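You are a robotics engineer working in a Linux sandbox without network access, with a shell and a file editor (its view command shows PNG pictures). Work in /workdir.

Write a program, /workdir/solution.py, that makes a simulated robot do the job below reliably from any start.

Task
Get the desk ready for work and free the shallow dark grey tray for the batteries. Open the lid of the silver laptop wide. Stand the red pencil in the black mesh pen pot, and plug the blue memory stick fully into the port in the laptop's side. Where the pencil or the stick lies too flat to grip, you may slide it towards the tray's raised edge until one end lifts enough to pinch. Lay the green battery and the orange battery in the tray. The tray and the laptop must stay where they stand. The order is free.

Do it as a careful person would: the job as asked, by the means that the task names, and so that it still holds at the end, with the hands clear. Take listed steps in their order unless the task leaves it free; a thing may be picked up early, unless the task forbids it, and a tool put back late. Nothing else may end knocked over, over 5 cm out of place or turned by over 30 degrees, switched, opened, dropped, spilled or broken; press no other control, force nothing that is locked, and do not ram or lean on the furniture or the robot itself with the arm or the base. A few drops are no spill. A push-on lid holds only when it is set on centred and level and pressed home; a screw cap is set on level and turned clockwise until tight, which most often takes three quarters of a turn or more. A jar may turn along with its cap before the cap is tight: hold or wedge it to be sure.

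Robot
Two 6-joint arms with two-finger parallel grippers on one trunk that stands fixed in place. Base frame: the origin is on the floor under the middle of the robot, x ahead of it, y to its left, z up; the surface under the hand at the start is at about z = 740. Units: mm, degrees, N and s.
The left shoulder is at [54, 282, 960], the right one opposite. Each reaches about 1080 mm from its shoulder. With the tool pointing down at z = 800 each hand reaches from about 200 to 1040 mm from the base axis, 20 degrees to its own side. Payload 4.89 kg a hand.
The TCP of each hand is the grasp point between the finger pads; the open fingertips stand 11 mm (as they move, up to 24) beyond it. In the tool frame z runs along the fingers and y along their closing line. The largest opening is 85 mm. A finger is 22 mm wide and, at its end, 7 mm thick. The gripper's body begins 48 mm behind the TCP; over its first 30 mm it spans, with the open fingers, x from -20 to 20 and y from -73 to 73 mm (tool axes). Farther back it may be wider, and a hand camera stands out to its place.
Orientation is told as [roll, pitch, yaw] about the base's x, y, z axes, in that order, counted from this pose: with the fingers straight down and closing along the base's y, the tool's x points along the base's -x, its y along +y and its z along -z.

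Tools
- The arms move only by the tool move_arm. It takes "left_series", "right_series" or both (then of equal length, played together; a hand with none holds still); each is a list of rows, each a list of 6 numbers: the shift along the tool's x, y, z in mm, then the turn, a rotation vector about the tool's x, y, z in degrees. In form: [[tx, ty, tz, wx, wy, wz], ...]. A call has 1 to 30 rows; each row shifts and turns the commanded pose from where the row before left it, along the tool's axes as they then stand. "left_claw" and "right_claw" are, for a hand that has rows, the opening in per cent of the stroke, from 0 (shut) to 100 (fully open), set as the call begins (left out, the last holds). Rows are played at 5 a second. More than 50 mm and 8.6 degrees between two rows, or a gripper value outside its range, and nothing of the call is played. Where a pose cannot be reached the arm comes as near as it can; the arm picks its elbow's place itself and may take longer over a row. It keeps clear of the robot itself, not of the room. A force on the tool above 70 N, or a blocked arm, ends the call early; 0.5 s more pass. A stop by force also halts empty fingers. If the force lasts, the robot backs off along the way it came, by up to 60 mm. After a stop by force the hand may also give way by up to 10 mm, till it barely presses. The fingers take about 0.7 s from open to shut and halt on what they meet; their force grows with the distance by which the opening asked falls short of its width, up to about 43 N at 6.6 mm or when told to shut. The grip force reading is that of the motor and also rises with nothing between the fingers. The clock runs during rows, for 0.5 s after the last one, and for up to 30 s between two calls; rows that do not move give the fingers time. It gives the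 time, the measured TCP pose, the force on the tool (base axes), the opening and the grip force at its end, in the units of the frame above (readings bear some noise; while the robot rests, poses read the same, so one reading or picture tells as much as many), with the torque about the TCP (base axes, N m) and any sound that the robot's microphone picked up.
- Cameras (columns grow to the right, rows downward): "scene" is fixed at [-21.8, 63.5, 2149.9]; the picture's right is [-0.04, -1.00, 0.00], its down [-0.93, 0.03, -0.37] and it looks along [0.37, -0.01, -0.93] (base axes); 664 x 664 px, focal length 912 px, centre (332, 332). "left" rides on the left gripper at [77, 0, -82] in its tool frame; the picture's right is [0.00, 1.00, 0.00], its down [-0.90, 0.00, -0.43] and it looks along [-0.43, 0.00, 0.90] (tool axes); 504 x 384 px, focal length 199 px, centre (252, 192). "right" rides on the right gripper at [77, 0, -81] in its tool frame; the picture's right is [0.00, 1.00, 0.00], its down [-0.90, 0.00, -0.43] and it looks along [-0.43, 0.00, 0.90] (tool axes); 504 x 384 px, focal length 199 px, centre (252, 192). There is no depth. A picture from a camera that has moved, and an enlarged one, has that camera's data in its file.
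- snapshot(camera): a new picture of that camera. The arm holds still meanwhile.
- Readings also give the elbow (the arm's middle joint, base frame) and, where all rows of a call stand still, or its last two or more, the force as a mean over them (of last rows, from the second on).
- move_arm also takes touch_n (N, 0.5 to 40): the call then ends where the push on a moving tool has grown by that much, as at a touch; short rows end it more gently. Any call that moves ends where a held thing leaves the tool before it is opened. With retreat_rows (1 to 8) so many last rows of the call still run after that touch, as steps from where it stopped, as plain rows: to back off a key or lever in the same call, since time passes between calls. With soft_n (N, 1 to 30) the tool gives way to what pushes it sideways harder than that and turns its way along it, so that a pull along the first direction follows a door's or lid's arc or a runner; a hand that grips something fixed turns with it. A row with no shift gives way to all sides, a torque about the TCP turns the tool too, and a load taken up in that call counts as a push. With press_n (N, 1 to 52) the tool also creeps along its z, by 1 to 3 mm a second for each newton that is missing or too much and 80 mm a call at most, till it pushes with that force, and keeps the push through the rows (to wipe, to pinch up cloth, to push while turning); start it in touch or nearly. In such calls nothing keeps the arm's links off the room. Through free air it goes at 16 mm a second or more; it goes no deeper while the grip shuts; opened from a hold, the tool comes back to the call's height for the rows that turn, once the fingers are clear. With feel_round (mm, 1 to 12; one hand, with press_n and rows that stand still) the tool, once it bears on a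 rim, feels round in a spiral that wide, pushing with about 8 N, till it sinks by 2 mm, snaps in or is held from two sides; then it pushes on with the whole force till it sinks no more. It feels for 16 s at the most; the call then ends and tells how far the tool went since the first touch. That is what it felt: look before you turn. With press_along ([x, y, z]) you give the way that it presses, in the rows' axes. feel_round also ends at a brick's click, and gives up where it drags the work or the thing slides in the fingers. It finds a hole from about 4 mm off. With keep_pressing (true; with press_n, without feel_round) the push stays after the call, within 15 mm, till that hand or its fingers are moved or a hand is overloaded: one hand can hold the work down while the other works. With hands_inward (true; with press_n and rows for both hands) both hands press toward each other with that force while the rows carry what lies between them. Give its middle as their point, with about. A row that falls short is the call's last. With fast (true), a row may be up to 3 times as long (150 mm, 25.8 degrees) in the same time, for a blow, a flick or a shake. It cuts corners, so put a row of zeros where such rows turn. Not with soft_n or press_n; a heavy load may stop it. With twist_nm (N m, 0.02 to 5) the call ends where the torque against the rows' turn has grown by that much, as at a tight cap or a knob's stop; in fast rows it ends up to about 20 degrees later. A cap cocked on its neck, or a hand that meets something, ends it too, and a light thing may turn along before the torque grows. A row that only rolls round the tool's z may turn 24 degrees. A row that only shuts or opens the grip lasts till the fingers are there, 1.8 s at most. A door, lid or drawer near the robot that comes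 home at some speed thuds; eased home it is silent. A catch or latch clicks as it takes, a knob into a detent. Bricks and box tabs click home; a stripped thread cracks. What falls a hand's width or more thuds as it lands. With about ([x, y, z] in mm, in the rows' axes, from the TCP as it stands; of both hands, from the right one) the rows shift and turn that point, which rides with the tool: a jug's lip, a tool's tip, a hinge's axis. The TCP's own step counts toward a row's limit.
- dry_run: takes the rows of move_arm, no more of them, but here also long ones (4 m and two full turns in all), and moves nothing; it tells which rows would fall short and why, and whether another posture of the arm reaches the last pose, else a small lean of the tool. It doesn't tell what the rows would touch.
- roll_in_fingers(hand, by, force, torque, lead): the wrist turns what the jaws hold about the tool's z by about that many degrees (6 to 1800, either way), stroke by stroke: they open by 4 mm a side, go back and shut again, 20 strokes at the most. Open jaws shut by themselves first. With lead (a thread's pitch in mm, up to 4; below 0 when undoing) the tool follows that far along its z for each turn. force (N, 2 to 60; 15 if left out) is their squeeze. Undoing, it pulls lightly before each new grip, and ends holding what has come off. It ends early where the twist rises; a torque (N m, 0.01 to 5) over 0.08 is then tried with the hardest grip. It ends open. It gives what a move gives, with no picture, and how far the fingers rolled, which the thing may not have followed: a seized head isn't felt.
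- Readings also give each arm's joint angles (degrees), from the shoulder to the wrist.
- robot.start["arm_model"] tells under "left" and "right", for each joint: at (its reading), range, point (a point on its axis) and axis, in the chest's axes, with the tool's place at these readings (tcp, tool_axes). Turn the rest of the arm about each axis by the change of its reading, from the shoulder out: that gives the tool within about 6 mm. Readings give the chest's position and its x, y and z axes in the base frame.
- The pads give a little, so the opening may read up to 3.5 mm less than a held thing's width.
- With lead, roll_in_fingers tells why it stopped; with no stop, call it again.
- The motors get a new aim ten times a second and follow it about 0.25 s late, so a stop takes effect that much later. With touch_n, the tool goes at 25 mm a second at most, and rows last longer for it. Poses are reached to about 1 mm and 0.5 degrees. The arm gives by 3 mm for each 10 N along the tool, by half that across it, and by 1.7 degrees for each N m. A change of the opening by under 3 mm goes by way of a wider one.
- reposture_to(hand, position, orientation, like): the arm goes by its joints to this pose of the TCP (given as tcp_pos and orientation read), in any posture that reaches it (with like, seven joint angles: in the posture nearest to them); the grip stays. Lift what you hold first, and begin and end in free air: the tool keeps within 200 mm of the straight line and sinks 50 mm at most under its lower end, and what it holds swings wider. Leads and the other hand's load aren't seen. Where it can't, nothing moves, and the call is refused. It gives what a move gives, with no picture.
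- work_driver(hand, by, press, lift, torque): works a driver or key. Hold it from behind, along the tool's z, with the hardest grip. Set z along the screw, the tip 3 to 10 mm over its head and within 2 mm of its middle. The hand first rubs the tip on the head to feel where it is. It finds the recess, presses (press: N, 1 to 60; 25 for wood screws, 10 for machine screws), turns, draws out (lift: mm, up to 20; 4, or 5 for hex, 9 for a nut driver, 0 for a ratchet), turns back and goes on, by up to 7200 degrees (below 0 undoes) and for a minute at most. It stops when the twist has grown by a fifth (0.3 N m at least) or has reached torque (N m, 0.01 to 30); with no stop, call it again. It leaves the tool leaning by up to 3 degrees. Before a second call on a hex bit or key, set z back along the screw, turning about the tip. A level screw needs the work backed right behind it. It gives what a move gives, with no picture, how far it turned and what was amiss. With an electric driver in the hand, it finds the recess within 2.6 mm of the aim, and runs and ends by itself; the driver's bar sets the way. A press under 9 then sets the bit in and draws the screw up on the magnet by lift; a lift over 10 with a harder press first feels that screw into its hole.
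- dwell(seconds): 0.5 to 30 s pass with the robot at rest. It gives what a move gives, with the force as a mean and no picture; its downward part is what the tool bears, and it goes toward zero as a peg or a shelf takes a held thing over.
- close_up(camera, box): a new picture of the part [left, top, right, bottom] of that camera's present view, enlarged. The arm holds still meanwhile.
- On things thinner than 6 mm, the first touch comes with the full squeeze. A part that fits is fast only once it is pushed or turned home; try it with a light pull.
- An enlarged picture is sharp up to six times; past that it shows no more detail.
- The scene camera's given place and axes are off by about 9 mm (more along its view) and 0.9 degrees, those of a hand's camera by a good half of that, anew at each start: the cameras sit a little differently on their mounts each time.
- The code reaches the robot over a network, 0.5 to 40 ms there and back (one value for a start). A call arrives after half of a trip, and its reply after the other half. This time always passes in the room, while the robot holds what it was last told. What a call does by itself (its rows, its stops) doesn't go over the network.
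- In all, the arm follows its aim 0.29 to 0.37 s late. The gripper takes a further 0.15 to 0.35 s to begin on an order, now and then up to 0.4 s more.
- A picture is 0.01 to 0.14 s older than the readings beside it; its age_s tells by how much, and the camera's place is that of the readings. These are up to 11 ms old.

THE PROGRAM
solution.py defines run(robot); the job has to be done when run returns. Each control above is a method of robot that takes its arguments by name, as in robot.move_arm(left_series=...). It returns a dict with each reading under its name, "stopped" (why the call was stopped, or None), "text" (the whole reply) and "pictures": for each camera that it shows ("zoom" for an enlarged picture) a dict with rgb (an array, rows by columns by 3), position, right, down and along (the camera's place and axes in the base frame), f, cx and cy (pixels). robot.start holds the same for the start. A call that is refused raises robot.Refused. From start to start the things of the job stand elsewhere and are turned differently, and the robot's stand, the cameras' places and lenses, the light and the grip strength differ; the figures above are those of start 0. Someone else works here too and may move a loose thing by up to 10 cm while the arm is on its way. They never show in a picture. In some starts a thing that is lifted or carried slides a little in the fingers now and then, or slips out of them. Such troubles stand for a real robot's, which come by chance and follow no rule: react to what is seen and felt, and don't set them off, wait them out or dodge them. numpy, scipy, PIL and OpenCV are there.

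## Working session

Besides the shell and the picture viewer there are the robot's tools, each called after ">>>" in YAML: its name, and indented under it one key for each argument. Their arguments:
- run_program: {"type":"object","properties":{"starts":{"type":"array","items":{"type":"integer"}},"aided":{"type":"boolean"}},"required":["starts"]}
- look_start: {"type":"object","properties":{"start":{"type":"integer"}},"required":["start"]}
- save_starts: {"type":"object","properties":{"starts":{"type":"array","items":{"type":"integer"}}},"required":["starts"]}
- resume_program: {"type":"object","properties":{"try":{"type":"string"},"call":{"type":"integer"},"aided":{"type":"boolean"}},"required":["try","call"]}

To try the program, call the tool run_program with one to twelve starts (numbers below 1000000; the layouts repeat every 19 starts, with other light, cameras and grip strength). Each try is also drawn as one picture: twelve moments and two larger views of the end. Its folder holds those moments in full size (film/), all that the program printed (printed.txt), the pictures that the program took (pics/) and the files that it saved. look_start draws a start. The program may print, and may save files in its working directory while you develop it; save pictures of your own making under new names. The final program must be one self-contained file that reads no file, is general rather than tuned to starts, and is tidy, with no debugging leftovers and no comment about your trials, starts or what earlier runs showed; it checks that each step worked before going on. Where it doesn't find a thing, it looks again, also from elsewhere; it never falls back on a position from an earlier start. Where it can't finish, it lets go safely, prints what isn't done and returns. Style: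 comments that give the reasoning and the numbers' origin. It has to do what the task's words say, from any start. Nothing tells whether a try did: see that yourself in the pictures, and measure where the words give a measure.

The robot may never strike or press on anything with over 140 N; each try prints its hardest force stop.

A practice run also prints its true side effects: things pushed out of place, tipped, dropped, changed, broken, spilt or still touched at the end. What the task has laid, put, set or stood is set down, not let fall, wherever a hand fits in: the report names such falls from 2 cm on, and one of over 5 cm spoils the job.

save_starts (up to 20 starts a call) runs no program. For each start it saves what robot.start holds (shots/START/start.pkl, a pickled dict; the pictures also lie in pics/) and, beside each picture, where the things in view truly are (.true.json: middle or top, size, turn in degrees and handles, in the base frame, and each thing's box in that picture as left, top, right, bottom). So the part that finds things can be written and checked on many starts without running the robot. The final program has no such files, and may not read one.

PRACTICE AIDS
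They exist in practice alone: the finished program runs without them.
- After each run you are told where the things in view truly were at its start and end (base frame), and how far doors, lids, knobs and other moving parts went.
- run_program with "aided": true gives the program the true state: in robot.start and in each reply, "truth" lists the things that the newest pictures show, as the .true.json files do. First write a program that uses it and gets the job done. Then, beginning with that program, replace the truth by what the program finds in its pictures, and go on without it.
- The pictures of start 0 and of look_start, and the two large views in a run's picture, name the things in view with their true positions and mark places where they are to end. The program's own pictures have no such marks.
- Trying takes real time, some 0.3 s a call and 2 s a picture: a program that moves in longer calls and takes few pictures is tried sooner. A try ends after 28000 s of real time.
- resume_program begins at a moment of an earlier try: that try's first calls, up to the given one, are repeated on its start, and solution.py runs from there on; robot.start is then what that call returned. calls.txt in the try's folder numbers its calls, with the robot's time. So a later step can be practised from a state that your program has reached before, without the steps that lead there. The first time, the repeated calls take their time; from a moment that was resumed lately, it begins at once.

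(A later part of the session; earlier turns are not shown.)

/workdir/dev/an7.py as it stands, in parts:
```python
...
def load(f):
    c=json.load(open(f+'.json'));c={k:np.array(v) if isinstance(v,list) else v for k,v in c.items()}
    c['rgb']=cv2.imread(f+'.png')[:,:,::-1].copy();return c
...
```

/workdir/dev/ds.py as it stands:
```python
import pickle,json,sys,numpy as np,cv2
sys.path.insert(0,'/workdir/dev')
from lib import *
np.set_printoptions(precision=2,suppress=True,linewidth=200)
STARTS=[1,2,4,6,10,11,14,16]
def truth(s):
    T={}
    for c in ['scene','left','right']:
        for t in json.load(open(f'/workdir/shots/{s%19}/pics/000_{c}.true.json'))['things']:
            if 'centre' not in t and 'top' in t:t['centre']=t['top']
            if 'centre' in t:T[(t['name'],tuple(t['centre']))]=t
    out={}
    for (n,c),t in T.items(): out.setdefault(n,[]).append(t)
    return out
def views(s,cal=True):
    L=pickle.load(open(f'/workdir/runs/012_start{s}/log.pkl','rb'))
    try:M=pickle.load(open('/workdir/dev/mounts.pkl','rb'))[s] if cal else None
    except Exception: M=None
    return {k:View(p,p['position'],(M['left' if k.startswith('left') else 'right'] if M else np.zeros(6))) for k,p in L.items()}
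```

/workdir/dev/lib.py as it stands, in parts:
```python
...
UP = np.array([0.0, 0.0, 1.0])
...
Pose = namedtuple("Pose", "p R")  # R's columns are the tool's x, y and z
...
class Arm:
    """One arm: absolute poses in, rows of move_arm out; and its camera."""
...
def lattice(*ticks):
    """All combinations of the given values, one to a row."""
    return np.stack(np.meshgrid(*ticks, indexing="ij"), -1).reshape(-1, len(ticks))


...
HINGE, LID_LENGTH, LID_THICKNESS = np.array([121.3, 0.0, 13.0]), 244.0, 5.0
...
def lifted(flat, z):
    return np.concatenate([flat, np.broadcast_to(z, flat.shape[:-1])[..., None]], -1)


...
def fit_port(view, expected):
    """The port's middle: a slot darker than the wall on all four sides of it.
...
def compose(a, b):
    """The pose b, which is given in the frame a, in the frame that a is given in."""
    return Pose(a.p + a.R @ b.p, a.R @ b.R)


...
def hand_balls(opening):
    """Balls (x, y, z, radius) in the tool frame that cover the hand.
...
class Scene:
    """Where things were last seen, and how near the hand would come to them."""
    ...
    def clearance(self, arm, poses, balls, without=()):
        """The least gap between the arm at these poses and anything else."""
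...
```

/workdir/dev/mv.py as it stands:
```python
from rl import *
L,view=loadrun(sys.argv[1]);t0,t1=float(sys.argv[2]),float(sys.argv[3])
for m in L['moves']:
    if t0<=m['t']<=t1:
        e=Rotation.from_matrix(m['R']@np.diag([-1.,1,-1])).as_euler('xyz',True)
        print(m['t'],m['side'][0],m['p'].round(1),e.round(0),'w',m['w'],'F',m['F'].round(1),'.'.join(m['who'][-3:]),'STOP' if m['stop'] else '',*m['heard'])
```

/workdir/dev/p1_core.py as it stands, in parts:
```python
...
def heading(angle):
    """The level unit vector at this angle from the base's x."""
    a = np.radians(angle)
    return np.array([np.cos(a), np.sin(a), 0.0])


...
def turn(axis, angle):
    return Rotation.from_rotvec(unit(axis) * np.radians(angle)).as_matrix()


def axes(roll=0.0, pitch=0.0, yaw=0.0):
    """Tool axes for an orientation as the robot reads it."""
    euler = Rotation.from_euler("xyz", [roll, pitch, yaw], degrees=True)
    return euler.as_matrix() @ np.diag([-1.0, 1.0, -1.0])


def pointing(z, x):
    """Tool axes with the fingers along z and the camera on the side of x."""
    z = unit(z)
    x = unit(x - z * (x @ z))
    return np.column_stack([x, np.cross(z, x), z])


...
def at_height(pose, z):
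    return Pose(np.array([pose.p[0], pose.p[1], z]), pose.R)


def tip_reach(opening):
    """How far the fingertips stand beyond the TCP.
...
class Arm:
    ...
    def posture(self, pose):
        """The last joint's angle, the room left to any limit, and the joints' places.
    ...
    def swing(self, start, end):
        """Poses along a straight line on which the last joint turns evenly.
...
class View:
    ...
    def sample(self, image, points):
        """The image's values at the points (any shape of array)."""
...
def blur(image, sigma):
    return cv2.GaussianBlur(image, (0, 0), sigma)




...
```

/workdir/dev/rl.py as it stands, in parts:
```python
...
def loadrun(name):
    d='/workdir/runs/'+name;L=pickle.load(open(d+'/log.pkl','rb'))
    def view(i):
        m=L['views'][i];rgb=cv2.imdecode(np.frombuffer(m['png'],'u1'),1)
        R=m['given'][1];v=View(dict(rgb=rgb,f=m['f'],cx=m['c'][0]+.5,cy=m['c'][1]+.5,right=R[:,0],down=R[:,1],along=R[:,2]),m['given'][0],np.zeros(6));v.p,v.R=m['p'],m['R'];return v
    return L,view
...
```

>>> resume_program:
  try: "runs/017_start16"
  call: 79

```text
start 16: the program ran to its end; ended at 206 s after 2 calls; force stops 0; side effects: none; picture: runs/019_start16/film.png
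truly, at the start (base frame, mm): laptop lid middle [490.0, 205.0, 805.0], turned to 24.4 degrees (shut 0.0, open 130.0); pencil middle [383.0, -256.0, 744.0], turned 22.0 degrees; pen pot middle [545.0, -335.0, 789.0], turned 91.0 degrees; memory stick middle [440.0, -171.0, 747.0], turned 90.0 degrees; laptop middle [478.0, 204.0, 746.0], turned 8.0 degrees; rechargeable battery middle [535.0, -449.0, 747.0], turned 106.0 degrees; battery tray top [440.0, -150.0, 744.0], turned -90.0 degrees; rechargeable battery middle [624.0, -334.0, 747.0], turned 100.0 degrees; curved monitor middle [765.0, -171.0, 1043.0], turned to 0.0 degrees (shut -3.0, open 14.0)
truly, at the end (base frame, mm): laptop lid middle [649.0, 216.0, 863.0], turned to 113.5 degrees (shut 0.0, open 130.0); pencil middle [383.0, -256.0, 744.0], turned 22.0 degrees; pen pot middle [545.0, -335.0, 789.0], turned 91.0 degrees; memory stick middle [505.0, 406.0, 746.0], turned -166.0 degrees; laptop middle [478.0, 204.0, 746.0], turned 5.0 degrees; rechargeable battery middle [535.0, -449.0, 747.0], turned 106.0 degrees; battery tray top [440.0, -150.0, 744.0], turned -90.0 degrees; rechargeable battery middle [624.0, -334.0, 747.0], turned 100.0 degrees; laptop lead plug middle [541.0, 397.0, 746.0], turned 97.0 degrees; plastic token middle [522.0, 452.0, 742.0], turned -90.0 degrees; recorder power switch middle [568.0, 524.0, 758.0], slid to 0.0 (shut 0.0, open 14.0); recorder record button middle [561.0, 540.0, 773.0], slid to -0.0 (shut 0.0, open 2.0); recorder level dial middle [532.0, 561.0, 775.0], turned to 180.0 degrees (shut 0.0, open 270.0); audio recorder middle [573.0, 559.0, 757.0], turned -91.0 degrees; record coaster middle [385.0, 556.0, 741.0], turned -65.0 degrees; laptop space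 bar middle [480.0, 204.0, 751.0], slid to -0.0 (shut 0.0, open 1.0)
truly, parts that move: laptop lid turns from 0 (shut) to 130 (open) degrees: 24.4 at the start, 24.4 to 113.5 on the way, 113.5 at the end; curved monitor turns from -3 (shut) to 14 (open) degrees: 0 at the start, 0 to 0 on the way, 0 at the end; recorder power switch slides from 0 (shut) to 14 (open) mm: 0 at the start, 0 to 0 on the way, 0 at the end; recorder record button slides from 0 (shut) to 2 (open) mm: -0 at the start, -0 to -0 on the way, -0 at the end; laptop space bar slides from 0 (shut) to 1 (open) mm: -0 at the start, -0 to -0 on the way, -0 at the end; laptop trackpad slides from 0 (shut) to 1 (open) mm: -0 at the start, -0 to -0 on the way, -0 at the end; recorder level dial turns from 0 (shut) to 270 (open) degrees: 180 at the start, 180 to 180 on the way, 180 at the end
start 202.1 [504.2, 411.8, 767.3] [0.0, 0.3, -86.2] F [0.9, 0.8, 0.1] T [0.11, 0.02, 0.09] w 16.8 28.4 True ['heard: snap']
open25.6 204.2 [504.2, 411.7, 767.9] [-0.2, -0.1, -86.2] F [0.5, -0.6, 0.7] T [-0.01, 0.03, 0.01] w 25.9 0.1 False []
dwell 205.7 [504.2, 411.7, 767.9] [-0.2, -0.1, -86.2] F [0.7, 0.8, -0.7] T [-0.01, 0.01, -0.04] w 25.9 0.1 False []
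```

```bash
cd /workdir; cat > solution.py <<'E'
def show(r,tag):
    print(tag,r['time'],r['left_tcp_pos'],r['left_orientation'],'F',r['left_wrist_force'],'T',r['left_wrist_torque'],'w',r['left_grip_width'],r['left_finger_force'],bool(r['stopped']),[l for l in r['text'].split('\n') if l.startswith('heard')])
def run(robot):
    show(robot.start,'start')
    for i in range(14):
        r=robot.move_arm(left_series=[[.6,0,0,0,0,0]]+[[0]*6]*4);show(r,f'pull{i}')
        if 'pop' in r['text']:break
    for i in range(14):
        r=robot.move_arm(left_series=[[-.6,0,0,0,0,0]]+[[0]*6]*4);show(r,f'push{i}')
        if 'snap' in r['text']:break
    for i in range(14):
        r=robot.move_arm(left_series=[[0,0,-.6,0,0,0]]+[[0]*6]*4);show(r,f'up{i}')
        if 'pop' in r['text']:break
E
```

```text
(no output)
```

>>> resume_program:
  try: "runs/017_start16"
  call: 79

```text
start 16: the program ran to its end; ended at 240 s after 23 calls; force stops 0; side effects: stick is still touched; picture: runs/020_start16/film.png
truly, at the start (base frame, mm): laptop lid middle [490.0, 205.0, 805.0], turned to 24.4 degrees (shut 0.0, open 130.0); pencil middle [383.0, -256.0, 744.0], turned 22.0 degrees; pen pot middle [545.0, -335.0, 789.0], turned 91.0 degrees; memory stick middle [440.0, -171.0, 747.0], turned 90.0 degrees; laptop middle [478.0, 204.0, 746.0], turned 8.0 degrees; rechargeable battery middle [535.0, -449.0, 747.0], turned 106.0 degrees; battery tray top [440.0, -150.0, 744.0], turned -90.0 degrees; rechargeable battery middle [624.0, -334.0, 747.0], turned 100.0 degrees; curved monitor middle [765.0, -171.0, 1043.0], turned to 0.0 degrees (shut -3.0, open 14.0)
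truly, at the end (base frame, mm): laptop lid middle [651.0, 213.0, 865.0], turned to 114.0 degrees (shut 0.0, open 130.0); pencil middle [383.0, -256.0, 744.0], turned 22.0 degrees; pen pot middle [545.0, -335.0, 789.0], turned 91.0 degrees; memory stick middle [505.0, 405.0, 753.0], turned 91.0 degrees; laptop middle [478.0, 204.0, 749.0], turned -86.0 degrees; rechargeable battery middle [535.0, -449.0, 747.0], turned 106.0 degrees; battery tray top [440.0, -150.0, 744.0], turned -90.0 degrees; rechargeable battery middle [624.0, -334.0, 747.0], turned 100.0 degrees; laptop lead plug middle [541.0, 397.0, 753.0], turned -85.0 degrees; plastic token middle [522.0, 452.0, 742.0], turned -90.0 degrees; recorder power switch middle [568.0, 524.0, 758.0], slid to 0.0 (shut 0.0, open 14.0); recorder record button middle [561.0, 540.0, 773.0], slid to -0.0 (shut 0.0, open 2.0); recorder level dial middle [532.0, 561.0, 775.0], turned to 180.0 degrees (shut 0.0, open 270.0); audio recorder middle [573.0, 559.0, 757.0], turned -91.0 degrees; record coaster middle [385.0, 556.0, 741.0], turned -65.0 degrees; laptop space bar middle [480.0, 204.0, 754.0], slid to -0.0 (shut 0.0, open 1.0)
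truly, parts that move: laptop lid turns from 0 (shut) to 130 (open) degrees: 24.4 at the start, 24.4 to 114 on the way, 114 at the end; curved monitor turns from -3 (shut) to 14 (open) degrees: 0 at the start, 0 to 0 on the way, 0 at the end; recorder power switch slides from 0 (shut) to 14 (open) mm: 0 at the start, 0 to 0 on the way, 0 at the end; recorder record button slides from 0 (shut) to 2 (open) mm: -0 at the start, -0 to -0 on the way, -0 at the end; laptop space bar slides from 0 (shut) to 1 (open) mm: -0 at the start, -0 to -0 on the way, -0 at the end; laptop trackpad slides from 0 (shut) to 1 (open) mm: -0 at the start, -0 to -0 on the way, -0 at the end; recorder level dial turns from 0 (shut) to 270 (open) degrees: 180 at the start, 180 to 180 on the way, 180 at the end
2] [0.2, 0.1, -86.2] F [-0.4, 0.0, -2.7] T [0.3, 0.03, 0.06] w 16.8 28.2 False []
pull2 207.1 [504.2, 411.9, 767.2] [0.1, 0.0, -86.2] F [-1.9, -3.7, -1.5] T [0.22, 0.09, 0.04] w 16.8 28.5 False []
pull3 208.7 [503.7, 413.4, 768.1] [0.2, -0.4, -86.2] F [0.2, 0.6, -0.9] T [0.0, -0.01, 0.02] w 16.8 29.0 False ['heard: pop']
push0 210.3 [503.7, 413.4, 768.1] [0.2, -0.4, -86.2] F [-0.2, -0.4, 0.3] T [0.03, -0.01, -0.02] w 16.8 28.9 False []
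push1 212.0 [504.7, 413.0, 768.2] [0.2, -0.4, -86.2] F [-1.2, 0.0, -0.7] T [-0.02, -0.03, 0.0] w 16.8 28.2 False []
push2 213.6 [504.2, 412.1, 768.2] [0.2, -0.4, -86.2] F [-0.7, -0.7, -0.1] T [0.03, -0.02, 0.03] w 16.8 29.2 False []
push3 215.3 [504.2, 412.1, 768.2] [0.2, -0.4, -86.2] F [-0.2, -0.2, -0.8] T [0.0, 0.02, 0.01] w 16.8 28.1 False []
push4 216.9 [503.9, 411.8, 767.3] [0.1, 0.2, -86.2] F [-1.8, 6.4, -1.2] T [0.15, -0.01, -0.02] w 16.8 29.1 False ['heard: snap']
up0 218.6 [503.9, 411.8, 767.3] [0.2, 0.2, -86.2] F [-1.3, 5.4, -2.8] T [0.15, -0.08, -0.02] w 16.8 28.7 False []
up1 220.2 [503.9, 411.8, 767.3] [0.2, 0.2, -86.1] F [-1.6, 4.9, -5.2] T [0.13, -0.05, 0.01] w 16.8 28.7 False []
up2 221.8 [503.9, 411.8, 767.3] [0.2, 0.2, -86.1] F [-1.5, 6.1, -5.9] T [0.18, -0.03, 0.02] w 16.8 29.5 False []
up3 223.5 [503.8, 411.8, 767.3] [0.2, 0.2, -86.1] F [0.5, 5.5, -7.4] T [0.2, -0.06, 0.05] w 16.8 28.8 False []
up4 225.1 [503.8, 411.8, 767.3] [0.2, 0.2, -86.1] F [-0.4, 4.4, -7.3] T [0.22, -0.09, 0.01] w 16.8 28.4 False []
up5 226.8 [503.5, 411.7, 767.8] [0.2, 0.3, -86.1] F [-0.3, 4.7, -8.8] T [0.22, -0.09, -0.02] w 16.8 28.7 False []
up6 228.4 [504.2, 411.9, 768.9] [0.1, 0.3, -86.3] F [-1.9, 2.0, -9.8] T [0.25, 0.06, 0.01] w 16.8 28.6 False []
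up7 230.0 [504.3, 411.9, 769.0] [0.1, 0.3, -86.3] F [-1.3, 2.4, -9.9] T [0.25, 0.06, -0.05] w 16.8 29.2 False []
up8 231.7 [504.1, 411.6, 770.2] [0.1, 0.4, -86.2] F [0.7, 3.1, -10.1] T [0.31, 0.09, 0.01] w 16.8 28.3 False []
up9 233.3 [504.4, 411.5, 771.2] [0.0, 0.5, -86.3] F [-0.9, 4.1, -10.5] T [0.29, 0.2, -0.07] w 17.5 29.1 False []
up10 235.0 [504.4, 411.5, 771.3] [0.1, 0.5, -86.3] F [0.6, 4.3, -9.3] T [0.34, 0.01, -0.04] w 17.5 29.3 False []
up11 236.6 [504.2, 411.5, 772.6] [0.2, 0.4, -86.3] F [-1.2, 2.6, -9.7] T [0.31, -0.01, -0.04] w 17.5 28.9 False []
up12 238.2 [504.2, 411.5, 772.6] [0.2, 0.4, -86.3] F [-0.9, 2.1, -9.2] T [0.27, 0.03, -0.04] w 17.5 28.9 False []
up13 239.9 [504.1, 411.3, 774.3] [0.2, 0.4, -86.3] F [0.0, 2.7, -10.1] T [0.38, 0.1, -0.01] w 17.5 28.9 False []
```

```bash
cd /workdir/dev; grep -h "gap\|depth" ../runs/01[4-7]_*/printed.txt | paste -sd' ' | cut -c1-1500; cat > t21.py <<'E'
from rl import *
import glob,os
for d in sorted(glob.glob('/workdir/runs/01[4-7]_*')):
    r=os.path.basename(d)
    if not os.path.exists(d+'/log.pkl'):continue
    L,view=loadrun(r);port=None
    for e in L['log']:
        if e['f']=='fit_port':port=Pose(e['res'][0],e['args'][0][1])
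        if e['f']=='fit_bar' and e['who'][-1]=='push_home':
            v=view(e['views'][0]);p,c=fit_port(v,port)
            light=np.log(blur(v.rgb.mean(-1),1.0)+4)
            prof=v.sample(light,lifted(lattice(np.arange(-4,3.1,.5),np.linspace(-3,3,7))[:,::-1],0.)@port.R.T+port.p).reshape(-1,7).mean(1)
            print(r,((p-port.p)@port.R).round(1),round(c,2),'bar',((e['res'][0][0]-port.p)@port.R).round(1),prof.round(1))
E
python t21.py
```

```text
   gap -0.7 0.9    depth -1.3997884794309066    gap -1.0 0.9    depth 9.93881858665866    gap -0.2 0.89    depth -1.0254053073674416    depth -2.598211945015918    gap -0.5 0.9    gap -1.1 0.89    depth 9.976937818409992    gap 0.9 0.9    depth -6.979722067994173    gap -0.0 0.87    depth 10.813191516853156    gap -2.3 0.89    depth -5.570741977877489    gap -1.7 0.87    depth 1.7113819648468058    gap -1.9 0.87    depth 2.8986609381255737    gap -2.7 0.9    depth 4.189681753982271    gap -2.2 0.89    depth 1.2514496693770796    gap -2.1 0.85    depth -7.33800856290242    gap -0.2 0.9    depth -13.23147312085363    depth -1.2998881262200719    gap 1.9 0.83    depth -2.231397455470787    gap -0.1 0.91    depth -0.3161459534529928    gap 1.4 0.84    depth -1.7628654298619195    depth -14.04696960920397    gap 0.0 0.88    depth -2.7968003492440916
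014_start0 [-0.5 -2.1  0. ] 0.17 bar [-0.3 20.3  0. ] [5.  4.7 4.4 4.3 4.1 4.3 4.6 4.8 4.8 4.8 4.8 4.9 4.9 4.9 4.9]
015_start1 [-0.2 -2.9  0. ] 0.15 bar [-0. 20.  0.] [4.9 4.7 4.5 4.2 4.2 4.6 4.8 4.8 4.8 4.8 4.9 4.9 4.9 4.9 4.9]
015_start2 [-0.6 -2.2  0. ] 0.17 bar [-0.6 20.8  0. ] [5.1 4.8 4.6 4.4 4.2 4.2 4.5 4.7 4.8 4.9 4.9 4.9 4.9 4.9 4.9]
015_start3 [-1. -2.  0.] 0.16 bar [-0.1 20.5  0. ] [5.3 5.  4.8 4.6 4.3 4.2 4.5 4.7 4.8 4.8 4.8 4.8 4.8 4.9 4.9]
015_start4 [-0.2 -2.6  0. ] 0.18 bar [-0.  19.9  0. ] [4.7 4.6 4.4 4.2 4.1 4.3 4.7 4.8 4.8 4.8 4.8 4.8 4.8 4.8 4.9]
015_start5 [ 0.2 -1.7  0. ] 0.23 bar [-0.1 21.9  0. ] [4.6 4.5 4.3 4.1 3.9 3.8 3.7 4.1 4.5 4.6 4.7 4.7 4.7 4.7 4.7]
015_start6 [-0.4 -2.5  0. ] 0.22 bar [-0. 21.  0.] [4.5 4.3 4.1 4.  3.8 3.8 4.3 4.6 4.7 4.7 4.7 4.7 4.7 4.7 4.7]
016_start1 [ 0.3 -3.9  0. ] 0.19 bar [ 0.1 18.7  0. ] [4.4 4.1 4.3 4.6 4.8 4.8 4.8 4.9 4.9 4.9 4.9 4.9 4.9 4.9 4.9]
016_start10 [-1.3 -2.1  0. ] 0.15 bar [-0.4 19.3  0. ] [4.9 4.7 4.3 4.2 4.4 4.6 4.7 4.7 4.7 4.8 4.8 4.8 4.8 4.8 4.8]
016_start3 [-0.4 -3.2  0. ] 0.16 bar [-0.5 19.1  0. ] [4.7 4.5 4.3 4.5 4.8 4.9 4.9 4.9 4.9 5.  5.  5.  5.  5.  5. ]
016_start7 [-0.6 -4.3  0. ] 0.15 bar [ 0.  18.3  0. ] [3.9 4.  4.3 4.5 4.6 4.6 4.6 4.6 4.6 4.6 4.6 4.6 4.6 4.6 4.6]
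016_start8 [-0.  -3.6  0. ] 0.24 bar [-0.5 18.8  0. ] [3.9 3.8 3.6 3.9 4.4 4.6 4.6 4.6 4.6 4.7 4.7 4.7 4.7 4.7 4.7]
016_start9 [-4.6 -3.2  0. ] 0.23 bar [-0.5 18.9  0. ] [4.  3.8 3.7 4.  4.4 4.6 4.7 4.7 4.7 4.7 4.7 4.7 4.7 4.7 4.7]
017_start11 [-1. -2.  0.] 0.16 bar [-0.5 20.8  0. ] [4.9 4.8 4.5 4.3 4.2 3.9 4.  4.4 4.6 4.6 4.6 4.6 4.6 4.6 4.7]
017_start14 [-0.1  0.1  0. ] 0.69 bar [-1.3 22.9  0. ] [5.2 5.  4.9 4.9 4.6 4.3 4.2 3.7 2.7 3.2 4.1 4.4 4.5 4.5 4.6]
017_start15 [ 0.2 -2.   0. ] 0.18 bar [ 0.2 20.9  0. ] [5.1 4.9 4.8 4.7 4.4 4.1 4.3 4.7 4.9 4.9 4.9 4.9 5.  5.  5. ]
017_start16 [-0.4 -0.3  0. ] 0.81 bar [-0.5 22.4  0. ] [4.7 4.6 4.5 4.3 4.  3.9 3.5 2.3 2.5 3.5 4.2 4.3 4.4 4.5 4.5]
017_start18 [-0.7 -2.4  0. ] 0.16 bar [ 0.1 21.   0. ] [5.  4.8 4.7 4.5 4.2 4.3 4.6 4.9 4.9 4.9 4.9 4.9 5.  5.  5. ]
```

```bash
cd /workdir/dev; cat > t22.py <<'E'
from ds import *
import itertools
class Rb: start=pickle.load(open('/workdir/shots/0/start.pkl','rb'))
arm=Arm(Rb,'right')
seen=set()
for s in range(19):
    T=truth(s)
    k=[v for n,v in T.items() if n=='laptop'] if isinstance(T,dict) else None
    print(s,k,end='; ')
print()
for yaw,yy,pitch,below,r0 in ((35,-30,35,7.5,295),(40,-50,35,7.5,280),(40,-50,35,11,280),(35,-50,35,11,280),(35,-80,35,11,280),(30,-80,35,11,280),(35,-110,35,11,275),(30,-110,35,11,275),(25,-110,35,11,275),(30,-130,35,11,275),(25,-130,40,11,275)):
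    R=pointing(turn(UP,yaw)@turn([0,1,0],pitch)@heading(0),-UP);out=[]
    for lx,ly in ((428,204),(428,254),(428,304),(478,304),(528,204),(528,304)):
        sc=Scene();sc.laptop=Pose(np.array([lx,ly,740.]),turn(UP,4));sc.lid=24.4;sc.tray=Pose(np.array([lx-38,ly-354,740.]),np.eye(3))
        def under(radius,angle):
            tips=HINGE+turn([0,1,0],angle)@[-radius,yy,0.]
            return compose(sc.laptop,Pose(tips-tip_reach(0)*R[:,2],R))
        e=24.4-below
        m=[arm.posture(p).margin for p in (under(r0,e),under(225,e),under(225,60),under(225,113))]
        w=arm.posture(under(r0,e)).joints
        out.append(f"{lx},{ly}: m{min(m):.2f} w{w[0][:2].round()}")
    cl=min(sc.clearance(arm,[under(r,e)],hand_balls(0)) for r in np.linspace(r0,225,8))
    # during the push: hand (without the tips) against the lid at the pushed angle
    g=[]
    for a in (30,50,70,90,113):
        sc.lid=a+2.5;g.append(sc.clearance(arm,[under(225,a)],hand_balls(0)[hand_balls(0)[:,2]<0]))
    print(yaw,yy,pitch,below,r0,'entry clear %.1f'%cl,'push',np.round(g),'|',' | '.join(out))
E
python t22.py
```

```text
0 [[{'name': 'laptop', 'centre': [478.0, 254.0, 746.0], 'size': [12.0, 248.0, 356.0], 'yaw': 8.0, 'tilt': 90, 'foot_top_z': [740.0, 751.0], 'box': [361, 43, 504, 167]}]]; 1 [[{'name': 'laptop', 'centre': [428.0, 304.0, 746.0], 'size': [12.0, 248.0, 356.0], 'yaw': 8.0, 'tilt': 90, 'foot_top_z': [740.0, 751.0], 'box': [339, 45, 504, 167]}]]; 2 [[{'name': 'laptop', 'centre': [478.0, 204.0, 746.0], 'size': [12.0, 248.0, 356.0], 'yaw': 8.0, 'tilt': 90, 'foot_top_z': [740.0, 751.0], 'box': [379, 78, 504, 185]}]]; 3 [[{'name': 'laptop', 'centre': [478.0, 304.0, 746.0], 'size': [12.0, 248.0, 356.0], 'yaw': 8.0, 'tilt': 90, 'foot_top_z': [740.0, 751.0], 'box': [377, 53, 504, 167]}]]; 4 [[{'name':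 'laptop', 'centre': [428.0, 304.0, 746.0], 'size': [12.0, 248.0, 356.0], 'yaw': 8.0, 'tilt': 90, 'foot_top_z': [740.0, 751.0], 'box': [405, 0, 491, 133]}]]; 5 [[{'name': 'laptop', 'centre': [528.0, 304.0, 746.0], 'size': [12.0, 248.0, 356.0], 'yaw': 8.0, 'tilt': 90, 'foot_top_z': [740.0, 751.0], 'box': [338, 107, 486, 198]}]]; 6 [[{'name': 'laptop', 'centre': [478.0, 254.0, 746.0], 'size': [12.0, 248.0, 356.0], 'yaw': 8.0, 'tilt': 90, 'foot_top_z': [740.0, 751.0], 'box': [407, 0, 498, 138]}]]; 7 [[{'name': 'laptop', 'centre': [478.0, 254.0, 746.0], 'size': [12.0, 248.0, 356.0], 'yaw': 8.0, 'tilt': 90, 'foot_top_z': [740.0, 751.0], 'box': [361, 49, 504, 163]}]]; 8 [[{'name': 'laptop', 'centre': [478.0, 254.0, 746.0], 'size': [12.0, 248.0, 356.0], 'yaw': 8.0, 'tilt': 90, 'foot_top_z': [740.0, 751.0], 'box': [366, 58, 504, 167]}]]; 9 [[{'name': 'laptop', 'centre': [478.0, 204.0, 746.0], 'size': [12.0, 248.0, 356.0], 'yaw': 8.0, 'tilt': 90, 'foot_top_z': [740.0, 751.0], 'box': [358, 48, 504, 176]}]]; 10 [[{'name': 'laptop', 'centre': [478.0, 254.0, 746.0], 'size': [12.0, 248.0, 356.0], 'yaw': 8.0, 'tilt': 90, 'foot_top_z': [740.0, 751.0], 'box': [363, 51, 504, 166]}]]; 11 [[{'name': 'laptop', 'centre': [478.0, 204.0, 746.0], 'size': [12.0, 248.0, 356.0], 'yaw': 8.0, 'tilt': 90, 'foot_top_z': [740.0, 751.0], 'box': [358, 61, 504, 173]}]]; 12 [[{'name': 'laptop', 'centre': [478.0, 304.0, 746.0], 'size': [12.0, 248.0, 356.0], 'yaw': 8.0, 'tilt': 90, 'foot_top_z': [740.0, 751.0], 'box': [372, 42, 504, 165]}]]; 13 [[{'name': 'laptop', 'centre': [478.0, 254.0, 746.0], 'size': [12.0, 248.0, 356.0], 'yaw': 8.0, 'tilt': 90, 'foot_top_z': [740.0, 751.0], 'box': [357, 53, 504, 168]}]]; 14 [[{'name': 'laptop', 'centre': [528.0, 254.0, 746.0], 'size': [12.0, 248.0, 356.0], 'yaw': 8.0, 'tilt':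 90, 'foot_top_z': [740.0, 751.0], 'box': [428, 42, 504, 164]}]]; 15 [[{'name': 'laptop', 'centre': [528.0, 254.0, 746.0], 'size': [12.0, 248.0, 356.0], 'yaw': 8.0, 'tilt': 90, 'foot_top_z': [740.0, 751.0], 'box': [370, 73, 504, 194]}]]; 16 [[{'name': 'laptop', 'centre': [478.0, 204.0, 746.0], 'size': [12.0, 248.0, 356.0], 'yaw': 8.0, 'tilt': 90, 'foot_top_z': [740.0, 751.0], 'box': [412, 57, 504, 173]}]]; 17 [[{'name': 'laptop', 'centre': [478.0, 254.0, 746.0], 'size': [12.0, 248.0, 356.0], 'yaw': 8.0, 'tilt': 90, 'foot_top_z': [740.0, 751.0], 'box': [445, 0, 504, 125]}]]; 18 [[{'name': 'laptop', 'centre': [528.0, 254.0, 746.0], 'size': [12.0, 248.0, 356.0], 'yaw': 8.0, 'tilt': 90, 'foot_top_z': [740.0, 751.0], 'box': [373, 85, 504, 195]}]]; 
35 -30 35 7.5 295 entry clear -4.5 push [-4. -1.  3. 10. 18.] | 428,204: m1.00 w[100.  26.] | 428,254: m1.00 w[100.  76.] | 428,304: m1.00 w[100. 126.] | 478,304: m1.00 w[150. 126.] | 528,204: m1.00 w[200.  26.] | 528,304: m1.00 w[200. 126.]
40 -50 35 7.5 280 entry clear -7.3 push [-6. -2.  2.  8. 17.] | 428,204: m1.00 w[129.  -7.] | 428,254: m1.00 w[129.  43.] | 428,304: m1.00 w[129.  93.] | 478,304: m1.00 w[179.  93.] | 528,204: m1.00 w[229.  -7.] | 528,304: m1.00 w[229.  93.]
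40 -50 35 11 280 entry clear -4.2 push [-6. -2.  2.  8. 17.] | 428,204: m1.00 w[124.  -8.] | 428,254: m1.00 w[124.  42.] | 428,304: m1.00 w[124.  92.] | 478,304: m1.00 w[174.  92.] | 528,204: m1.00 w[224.  -8.] | 528,304: m1.00 w[224.  92.]
35 -50 35 11 280 entry clear -0.9 push [-4. -1.  3. 10. 18.] | 428,204: m1.00 w[112.   7.] | 428,254: m1.00 w[112.  57.] | 428,304: m1.00 w[112. 107.] | 478,304: m1.00 w[162. 107.] | 528,204: m1.00 w[212.   7.] | 528,304: m1.00 w[212. 107.]
35 -80 35 11 280 entry clear -0.9 push [-4. -1.  3. 10. 18.] | 428,204: m1.00 w[114. -23.] | 428,254: m1.00 w[114.  27.] | 428,304: m1.00 w[114.  77.] | 478,304: m1.00 w[164.  77.] | 528,204: m1.00 w[214. -23.] | 528,304: m1.00 w[214.  77.]
30 -80 35 11 280 entry clear 3.5 push [-2.  0.  4. 11. 19.] | 428,204: m1.00 w[102.  -8.] | 428,254: m1.00 w[102.  42.] | 428,304: m1.00 w[102.  92.] | 478,304: m1.00 w[152.  92.] | 528,204: m1.00 w[202.  -8.] | 528,304: m1.00 w[202.  92.]
35 -110 35 11 275 entry clear -0.9 push [-4. -1.  3. 10. 18.] | 428,204: m1.00 w[121. -53.] | 428,254: m1.00 w[121.  -3.] | 428,304: m1.00 w[121.  47.] | 478,304: m1.00 w[171.  47.] | 528,204: m1.00 w[221. -53.] | 528,304: m1.00 w[221.  47.]
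30 -110 35 11 275 entry clear 3.5 push [-2.  0.  4. 11. 19.] | 428,204: m1.00 w[109. -38.] | 428,254: m1.00 w[109.  12.] | 428,304: m1.00 w[109.  62.] | 478,304: m1.00 w[159.  62.] | 528,204: m1.00 w[209. -38.] | 528,304: m1.00 w[209.  62.]
25 -110 35 11 275 entry clear 8.1 push [-3.  1.  6. 13. 21.] | 428,204: m1.00 w[ 99. -21.] | 428,254: m1.00 w[99. 29.] | 428,304: m1.00 w[99. 79.] | 478,304: m1.00 w[149.  79.] | 528,204: m1.00 w[199. -21.] | 528,304: m1.00 w[199.  79.]
30 -130 35 11 275 entry clear 5.7 push [-2.  0.  4. 11. 19.] | 428,204: m1.00 w[111. -58.] | 428,254: m1.00 w[111.  -8.] | 428,304: m1.00 w[111.  42.] | 478,304: m1.00 w[161.  42.] | 528,204: m1.00 w[211. -58.] | 528,304: m1.00 w[211.  42.]
25 -130 40 11 275 entry clear 5.0 push [-3.  1.  5. 12. 20.] | 428,204: m1.00 w[113. -35.] | 428,254: m1.00 w[113.  15.] | 428,304: m1.00 w[113.  65.] | 478,304: m1.00 w[163.  65.] | 528,204: m1.00 w[213. -35.] | 528,304: m1.00 w[213.  65.]
```

```bash
cd /workdir/dev; python mv.py 016_start1 66 125 | cut -c1-150; python mv.py 015_start4 66 100 | cut -c1-150; cat > t23.py <<'E'
from ds import *
class Rb: start=pickle.load(open('/workdir/shots/0/start.pkl','rb'))
arm=Arm(Rb,'right')
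sc=Scene();sc.laptop=Pose(np.array([478,304,740.]),turn(UP,4));sc.lid=113.5;sc.tray=Pose(np.array([440,-50,740.]),np.eye(3));sc.foot=Pose(np.array([667,-81,740.]),np.eye(3))
start=Pose(np.array([301.9,229.6,836.]),axes(0,-55,44));goal=Pose(np.array([400.0,-462,1230.0]),axes(roll=40))
for level in (900,1080):
  up,down=(at_height(p,max(level,p.p[2])) for p in (start,goal))
  for p in arm.swing(start,up)+arm.swing(up,down):
    po=arm.posture(p);print(p.p.round(),round(po.roll),round(po.margin,2),round(sc.clearance(arm,[p],hand_balls(85))),po.joints[0].round())
  print()
E
python t23.py
```

```text
68.8 r [487.8 -48.6 899.9] [  0.   0. -90.] w 85.3 F [-0.2  0.5  0.7] look_from.travel.go 
71.2 r [289.3 -50.2 901.9] [ -0.  -0. -90.] w 85.3 F [ 0.3  0.  -0.1] look_from.travel.go 
75.6 r [ 408.3 -108.9 1219.3] [0. 0. 0.] w 85.3 F [-0.4 -0.1 -0.1] look_from.travel.go 
81.2 r [260.7 236.1 864. ] [  1. -52.  38.] w 0.0 F [ 0.   1.1 -0.5] open_lid.travel.go 
82.9 r [252.1 253.4 847.7] [ -0. -55.  39.] w 0.0 F [ 0.3 -0.5 -0.7] open_lid.travel.go 
86.3 r [320.1 259.2 830.8] [ -0. -55.  39.] w 0.0 F [ 0.6 -0.5 -0.2] run.attempt.open_lid 
102.5 r [621.8 277.9 976.4] [ -0. -55.  39.] w 0.0 F [-0.9  0.1  2. ] run.attempt.open_lid 
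103.7 r [553.3 272.  975.6] [ -0. -55.  39.] w 0.0 F [-0.5  0.7  0.1] attempt.open_lid.go 
110.0 r [ 395.5 -465.3 1230.9] [40. -0.  0.] w 85.4 F [-0.2 -0.3  0.7] park.travel.go 
113.4 l [ 526.2  311.7 1247.5] [-0. -0.  4.] w 85.3 F [-0.1 -0.2  0. ] note_laptop.travel.go 
120.1 l [ 400.8  462.  1230.3] [-40.  -0.   0.] w 85.3 F [0.5 0.1 0.2] park.travel.go 
124.2 r [ 409.9 -118.1 1220.1] [ 0. -0. -0.] w 85.4 F [ 0.3 -0.3  0.4] look_from.travel.go 
66.2 r [ 303.5 -122.5  920.5] [ -0.   0. -90.] w 85.2 F [0.2 0.3 0.7] look_from.travel.go 
75.3 r [ 403.7 -122.1 1220.8] [-0.  0.  0.] w 85.2 F [0.1 0.3 0.4] look_from.travel.go 
81.1 r [262.3 228.2 874.7] [  0. -52.  37.] w 0.2 F [-0.3  0.8  0.7] open_lid.travel.go 
82.8 r [252.8 250.5 851.6] [  0. -55.  37.] w 0.2 F [-0.6  0.5 -0.3] open_lid.travel.go 
86.2 r [319.4 254.4 831.9] [  0. -55.  37.] w 0.2 F [-0.6 -0.1  0.2] run.attempt.open_lid 
[302. 230. 868.] 12 1.0 82 [ 159.   92. 1007.]
[302. 230. 900.] 12 1.0 114 [ 159.   92. 1039.]
[307. 191. 918.] 8 1.0 134 [ 171.   51. 1061.]
[313. 153. 937.] 4 1.0 155 [ 184.   10. 1084.]
[318. 114. 955.] 0 1.0 176 [ 196.  -30. 1106.]
[324.  76. 973.] -4 1.0 197 [ 209.  -71. 1128.]
[329.  37. 992.] -7 1.0 218 [ 222. -111. 1150.]
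[ 335.   -1. 1010.] -11 1.0 239 [ 235. -151. 1171.]
[ 340.  -39. 1028.] -15 0.74 259 [ 249. -191. 1193.]
[ 346.  -78. 1047.] -19 0.38 273 [ 262. -231. 1214.]
[ 351. -116. 1065.] -23 0.08 288 [ 276. -271. 1236.]
[ 356. -155. 1083.] -27 -0.12 308 [ 290. -310. 1257.]
[ 362. -193. 1102.] -30 -0.18 333 [ 304. -349. 1277.]
[ 367. -231. 1120.] -34 -0.09 348 [ 318. -388. 1298.]
[ 373. -270. 1138.] -38 0.12 332 [ 331. -427. 1318.]
[ 378. -308. 1157.] -42 0.4 311 [ 345. -465. 1338.]
[ 384. -347. 1175.] -46 0.75 289 [ 359. -504. 1358.]
[ 389. -385. 1193.] -50 1.0 266 [ 373. -542. 1377.]
[ 395. -424. 1212.] -53 1.0 243 [ 387. -580. 1396.]
[ 400. -462. 1230.] -57 1.0 219 [ 400. -618. 1415.]

[302. 230. 877.] 12 1.0 90 [ 159.   92. 1015.]
[302. 230. 917.] 12 1.0 131 [ 159.   92. 1056.]
[302. 230. 958.] 12 1.0 172 [ 159.   92. 1097.]
[302. 230. 999.] 12 1.0 212 [ 159.   92. 1137.]
[ 302.  230. 1039.] 12 1.0 253 [ 159.   92. 1178.]
[ 302.  230. 1080.] 12 1.0 294 [ 159.   92. 1219.]
[ 308.  186. 1089.] 8 1.0 306 [ 173.   46. 1233.]
[ 314.  143. 1099.] 3 1.0 318 [ 187.    0. 1247.]
[ 320.  100. 1108.] -1 1.0 330 [ 201.  -46. 1260.]
[ 326.   57. 1118.] -5 1.0 342 [ 215.  -91. 1274.]
[ 333.   13. 1127.] -10 1.0 355 [ 230. -136. 1287.]
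[ 339.  -30. 1136.] -14 0.84 361 [ 245. -181. 1300.]
[ 345.  -73. 1146.] -18 0.42 355 [ 260. -226. 1313.]
[ 351. -116. 1155.] -23 0.08 351 [ 276. -271. 1326.]
[ 357. -159. 1164.] -27 -0.13 349 [ 291. -315. 1338.]
[ 363. -203. 1174.] -31 -0.17 350 [ 307. -359. 1350.]
[ 369. -246. 1183.] -36 -0.02 345 [ 323. -403. 1362.]
[ 375. -289. 1192.] -40 0.25 322 [ 338. -446. 1373.]
[ 382. -332. 1202.] -44 0.61 297 [ 354. -489. 1384.]
[ 388. -376. 1211.] -49 1.0 272 [ 370. -532. 1395.]
[ 394. -419. 1221.] -53 1.0 246 [ 385. -575. 1405.]
[ 400. -462. 1230.] -57 1.0 219 [ 400. -618. 1415.]
```

```bash
cd /workdir/dev; for r in 017_start11 017_start17; do python rl.py $r | tail -12 | cut -c1-230; python mv.py $r 0 1200 | grep "pencil" | cut -c1-150 | tail -12; done; cat > t24.py <<'E'
from rl import *
import glob,os
for d in sorted(glob.glob('/workdir/runs/017_*')):
    r=os.path.basename(d)
    L,view=loadrun(r);lap=[Pose(*e['res'][0]) for e in L['log'] if e['f']=='fit_laptop' and e['who'][-1]=='find_laptop'][-1]
    print(r,[(((e['res'][0]-lap.p)@lap.R).round(1).tolist(),round(e['res'][1],1)) for e in L['log'] if e['f']=='fit_port'][:2])
E
python t24.py
```

```text
[39] t375 look_closely.note_tray:  tray [ 467.5 -140.9] 72.0 q0.10;  green  [ 264.7 -517.6  747. ] 0 q0.00;  orange [ 511.6 -470.2  747. ] 169 q0.01;  pencil [ 360.7 -354.8  743.8] -12 q0.77;  pencil [ 360.7 -354.8  743.8] -12 q0.
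[40] t380 pick.locate:  pencil [ 362.2 -354.6  743.8] -12 q0.71;
[41] t389 lower_pencil.note_held:  pencil [ 372.6 -357.2  768.9] -13 q0.68;
[42] t398 lower_pencil.pot_moved:  pot [ 540.8 -193.3] 0.0 q0.95;
[43] t408 lower_pencil.pot_moved:  pot [ 539.2 -193.4] 0.0 q0.89;
[44] t418 note_pencil.note_pot:  pot [ 543.6 -193.5] 0.0 q0.67;
[45] t421 note_pencil.note_pot:  pot [ 543.  -195.9] 0.0 q0.72;
[44] t421 stand_pencil.note_pencil:  pencil_in_pot 1.0;
[46] t425 survey.note_pot:  pot [ 543.6 -192.6] 0.0 q0.68;  green  [ 438.8 -184.1  747. ] -179 q0.67;  orange [ 439.8 -118.6  747. ] -177 q0.69;
[47] t432 note_pencil.note_pot:  pot [ 544.  -193.1] 0.0 q0.67;
[48] t436 note_pencil.note_pot:  pot [ 542.5 -195.8] 0.0 q0.70;
[47] t436 review.note_pencil:  pencil_in_pot 1.0;
380.3 r [ 411.9 -366.   795.3] [ -0.   0. -12.] w 21.8 F [ 0.5 -0.8 -0.2] stand_pencil.pick.go 
384.2 r [ 411.4 -366.7  764.1] [ -0.   0. -12.] w 21.8 F [ 0.6  1.1 -0.4] stand_pencil.pick.feel STOP
387.8 r [ 413.9 -366.2  765.2] [  0.  -0. -12.] w 7.8 F [-0.8  0.4 -0.5] stand_pencil.pick.grip 
389.3 r [ 414.1 -366.1  790.2] [  0.  -0. -12.] w 7.8 F [ 0.6 -0.2  0. ] stand_pencil.pick.go 
396.8 r [ 591.3 -178.9  990.9] [ -0. -70.  20.] w 7.8 F [ 0.2 -0.4 -0.2] lower_pencil.travel.go 
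398.1 r [ 591.3 -179.1  991.1] [ -0. -70.  20.] w 7.8 F [ 0.3  0.5 -0.1] lower_pencil.travel.go 
403.7 r [ 559.2 -191.   896.2] [ -0. -70.  20.] w 7.8 F [-0.1  0.8 -0.9] attempt.stand_pencil.lower_pencil 
404.8 r [ 559.1 -190.9  896.1] [ -0. -70.  20.] w 7.8 F [-0.4  0.2 -0.2] lower_pencil.feel.go 
407.9 r [ 555.  -192.3  885.6] [ -0. -70.  20.] w 7.8 F [1.  0.4 1. ] stand_pencil.lower_pencil.feel STOP
411.1 r [ 554.9 -192.3  885.6] [ -0. -70.  20.] w 29.5 F [-0.6 -0.4  1. ] attempt.stand_pencil.grip 
412.4 r [ 511.3 -208.1  902.3] [ -0. -70.  20.] w 29.5 F [-0.4 -0.3 -0.9] attempt.stand_pencil.go 
413.7 r [ 511.2 -208.3  962.3] [ -0. -70.  20.] w 29.5 F [ 0.4  0.7 -0.1] attempt.stand_pencil.go 
[80] t681 look_closely.note_tray:  tray [ 415.9 -124.3] -90.0 q0.10;  green  [365.8 337.5 747. ] 0 q0.00;  orange [365.8 337.5 747. ] 0 q0.00;  memory [509.1 465.4 743.5] -86 q0.70;  memory [509.1 465.6 743.5] -85 q0.70;  clutter 
[81] t689 pick.locate:  memory [510.  464.8 743.5] -86 q0.59;
[82] t702 survey.note_pot:  pot [ 566.7 -261.9] 0.0 q0.72;  green  [ 441.3 -133.4  747. ] -178 q0.61;  orange [438.1 -62.7 747. ] -1 q0.73;  memory [ 258.7 -535.5  743.5] 0 q0.00;
[83] t711 survey.locate:  memory [ 258.7 -724.3  743.5] 0 q0.00;
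[84] t715 survey.locate:  memory [ 258.7 -403.6  743.5] 0 q0.00;
[85] t721 survey.locate:  memory [ 258.7 -596.3  743.5] 0 q0.00;
[86] t729 survey.locate:  memory [ 258.7 -594.5  743.5] 0 q0.00;
[87] t740 survey.locate:  memory [512.2 481.5 743.5] -91 q0.61;
[88] t748 look_closely.note_tray:  tray [ 415.9 -124.3] -90.0 q0.10;  green  [372.5 336.8 747. ] 0 q0.00;  orange [372.5 336.8 747. ] 0 q0.00;  memory [508.2 465.7 743.5] -86 q0.70;  memory [508.3 465.4 743.5] -86 q0.70;  clutter 
[89] t754 look_closely.note_tray:  tray [ 415.9 -124.3] -90.0 q0.10;  green  [367.  321.6 747. ] 0 q0.00;  orange [367.  321.6 747. ] 0 q0.00;  memory [508.5 476.6 743.5] 94 q0.70;  memory [508.4 476.8 743.5] 94 q0.70;  clutter 0;
[90] t764 look_closely.note_tray:  tray [ 415.9 -124.3] -90.0 q0.10;  green  [364.7 321.5 747. ] 0 q0.00;  orange [364.7 321.5 747. ] 0 q0.00;  memory [507.5 480.7 743.5] -89 q0.66;  memory [507.7 480.5 743.5] -87 q0.68;  clutter 
[91] t776 pick.locate:  memory [509.6 463.2 743.5] -86 q0.60;
381.1 r [ 497.3 -196.   792.2] [  0. -15. -85.] w 6.7 F [0.2 0.  0. ] stand_pencil.pick.go 
423.3 r [ 400.2 -319.3  797.8] [-0. -0. 44.] w 21.6 F [0.5 0.1 0.3] stand_pencil.pick.go 
427.2 r [ 398.6 -319.6  764. ] [-0.  0. 44.] w 21.6 F [ 0.7 -0.2 -0.4] stand_pencil.pick.feel STOP
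431.7 r [ 399.2 -320.2  765.1] [-0.  0. 44.] w 7.6 F [-0.6 -0.5  0.5] stand_pencil.pick.grip 
433.1 r [ 398.7 -320.   791.6] [ 0.  0. 44.] w 7.6 F [ 0.3 -0.1  0.5] stand_pencil.pick.go 
439.4 r [ 547.9 -306.5  991. ] [ 0. 70. 70.] w 7.6 F [0.4 0.3 0. ] lower_pencil.travel.go 
445.2 r [ 561.9 -273.2  897.2] [ 0. 70. 70.] w 7.6 F [ 0.1 -0.2  0.3] attempt.stand_pencil.lower_pencil 
446.2 r [ 561.9 -273.2  897.2] [ 0. 70. 70.] w 7.6 F [ 0.  -0.2  0. ] lower_pencil.feel.go 
448.7 r [ 563.7 -271.   888.1] [ 0. 70. 70.] w 7.6 F [ 0.  -0.8  1.3] stand_pencil.lower_pencil.feel STOP
451.3 r [ 563.7 -271.   888.2] [ 0. 70. 70.] w 29.4 F [ 0.1 -0.3  0.7] attempt.stand_pencil.grip 
452.6 r [ 579.1 -225.6  906. ] [ 0. 70. 70.] w 29.4 F [ 0.2  0.1 -0.3] attempt.stand_pencil.go 
453.8 r [ 578.4 -227.   965.2] [ 0. 70. 70.] w 29.4 F [0.6 0.6 0.6] attempt.stand_pencil.go 
017_start11 [([43.0, 176.3, 6.2], 2.0), ([42.7, 176.3, 6.2], 2.0)]
017_start12 [([35.3, 173.5, 6.2], 0.4)]
017_start13 []
017_start14 [([40.2, 176.6, 6.2], 1.9), ([40.2, 176.4, 6.2], 1.8)]
017_start15 [([41.8, 176.1, 6.2], 1.7), ([41.7, 176.4, 6.2], 1.7)]
017_start16 [([42.0, 176.3, 6.2], 1.8), ([41.9, 176.6, 6.2], 1.8)]
017_start17 []
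017_start18 [([41.3, 176.1, 6.2], 2.0), ([41.0, 177.0, 6.2], 2.0)]
```

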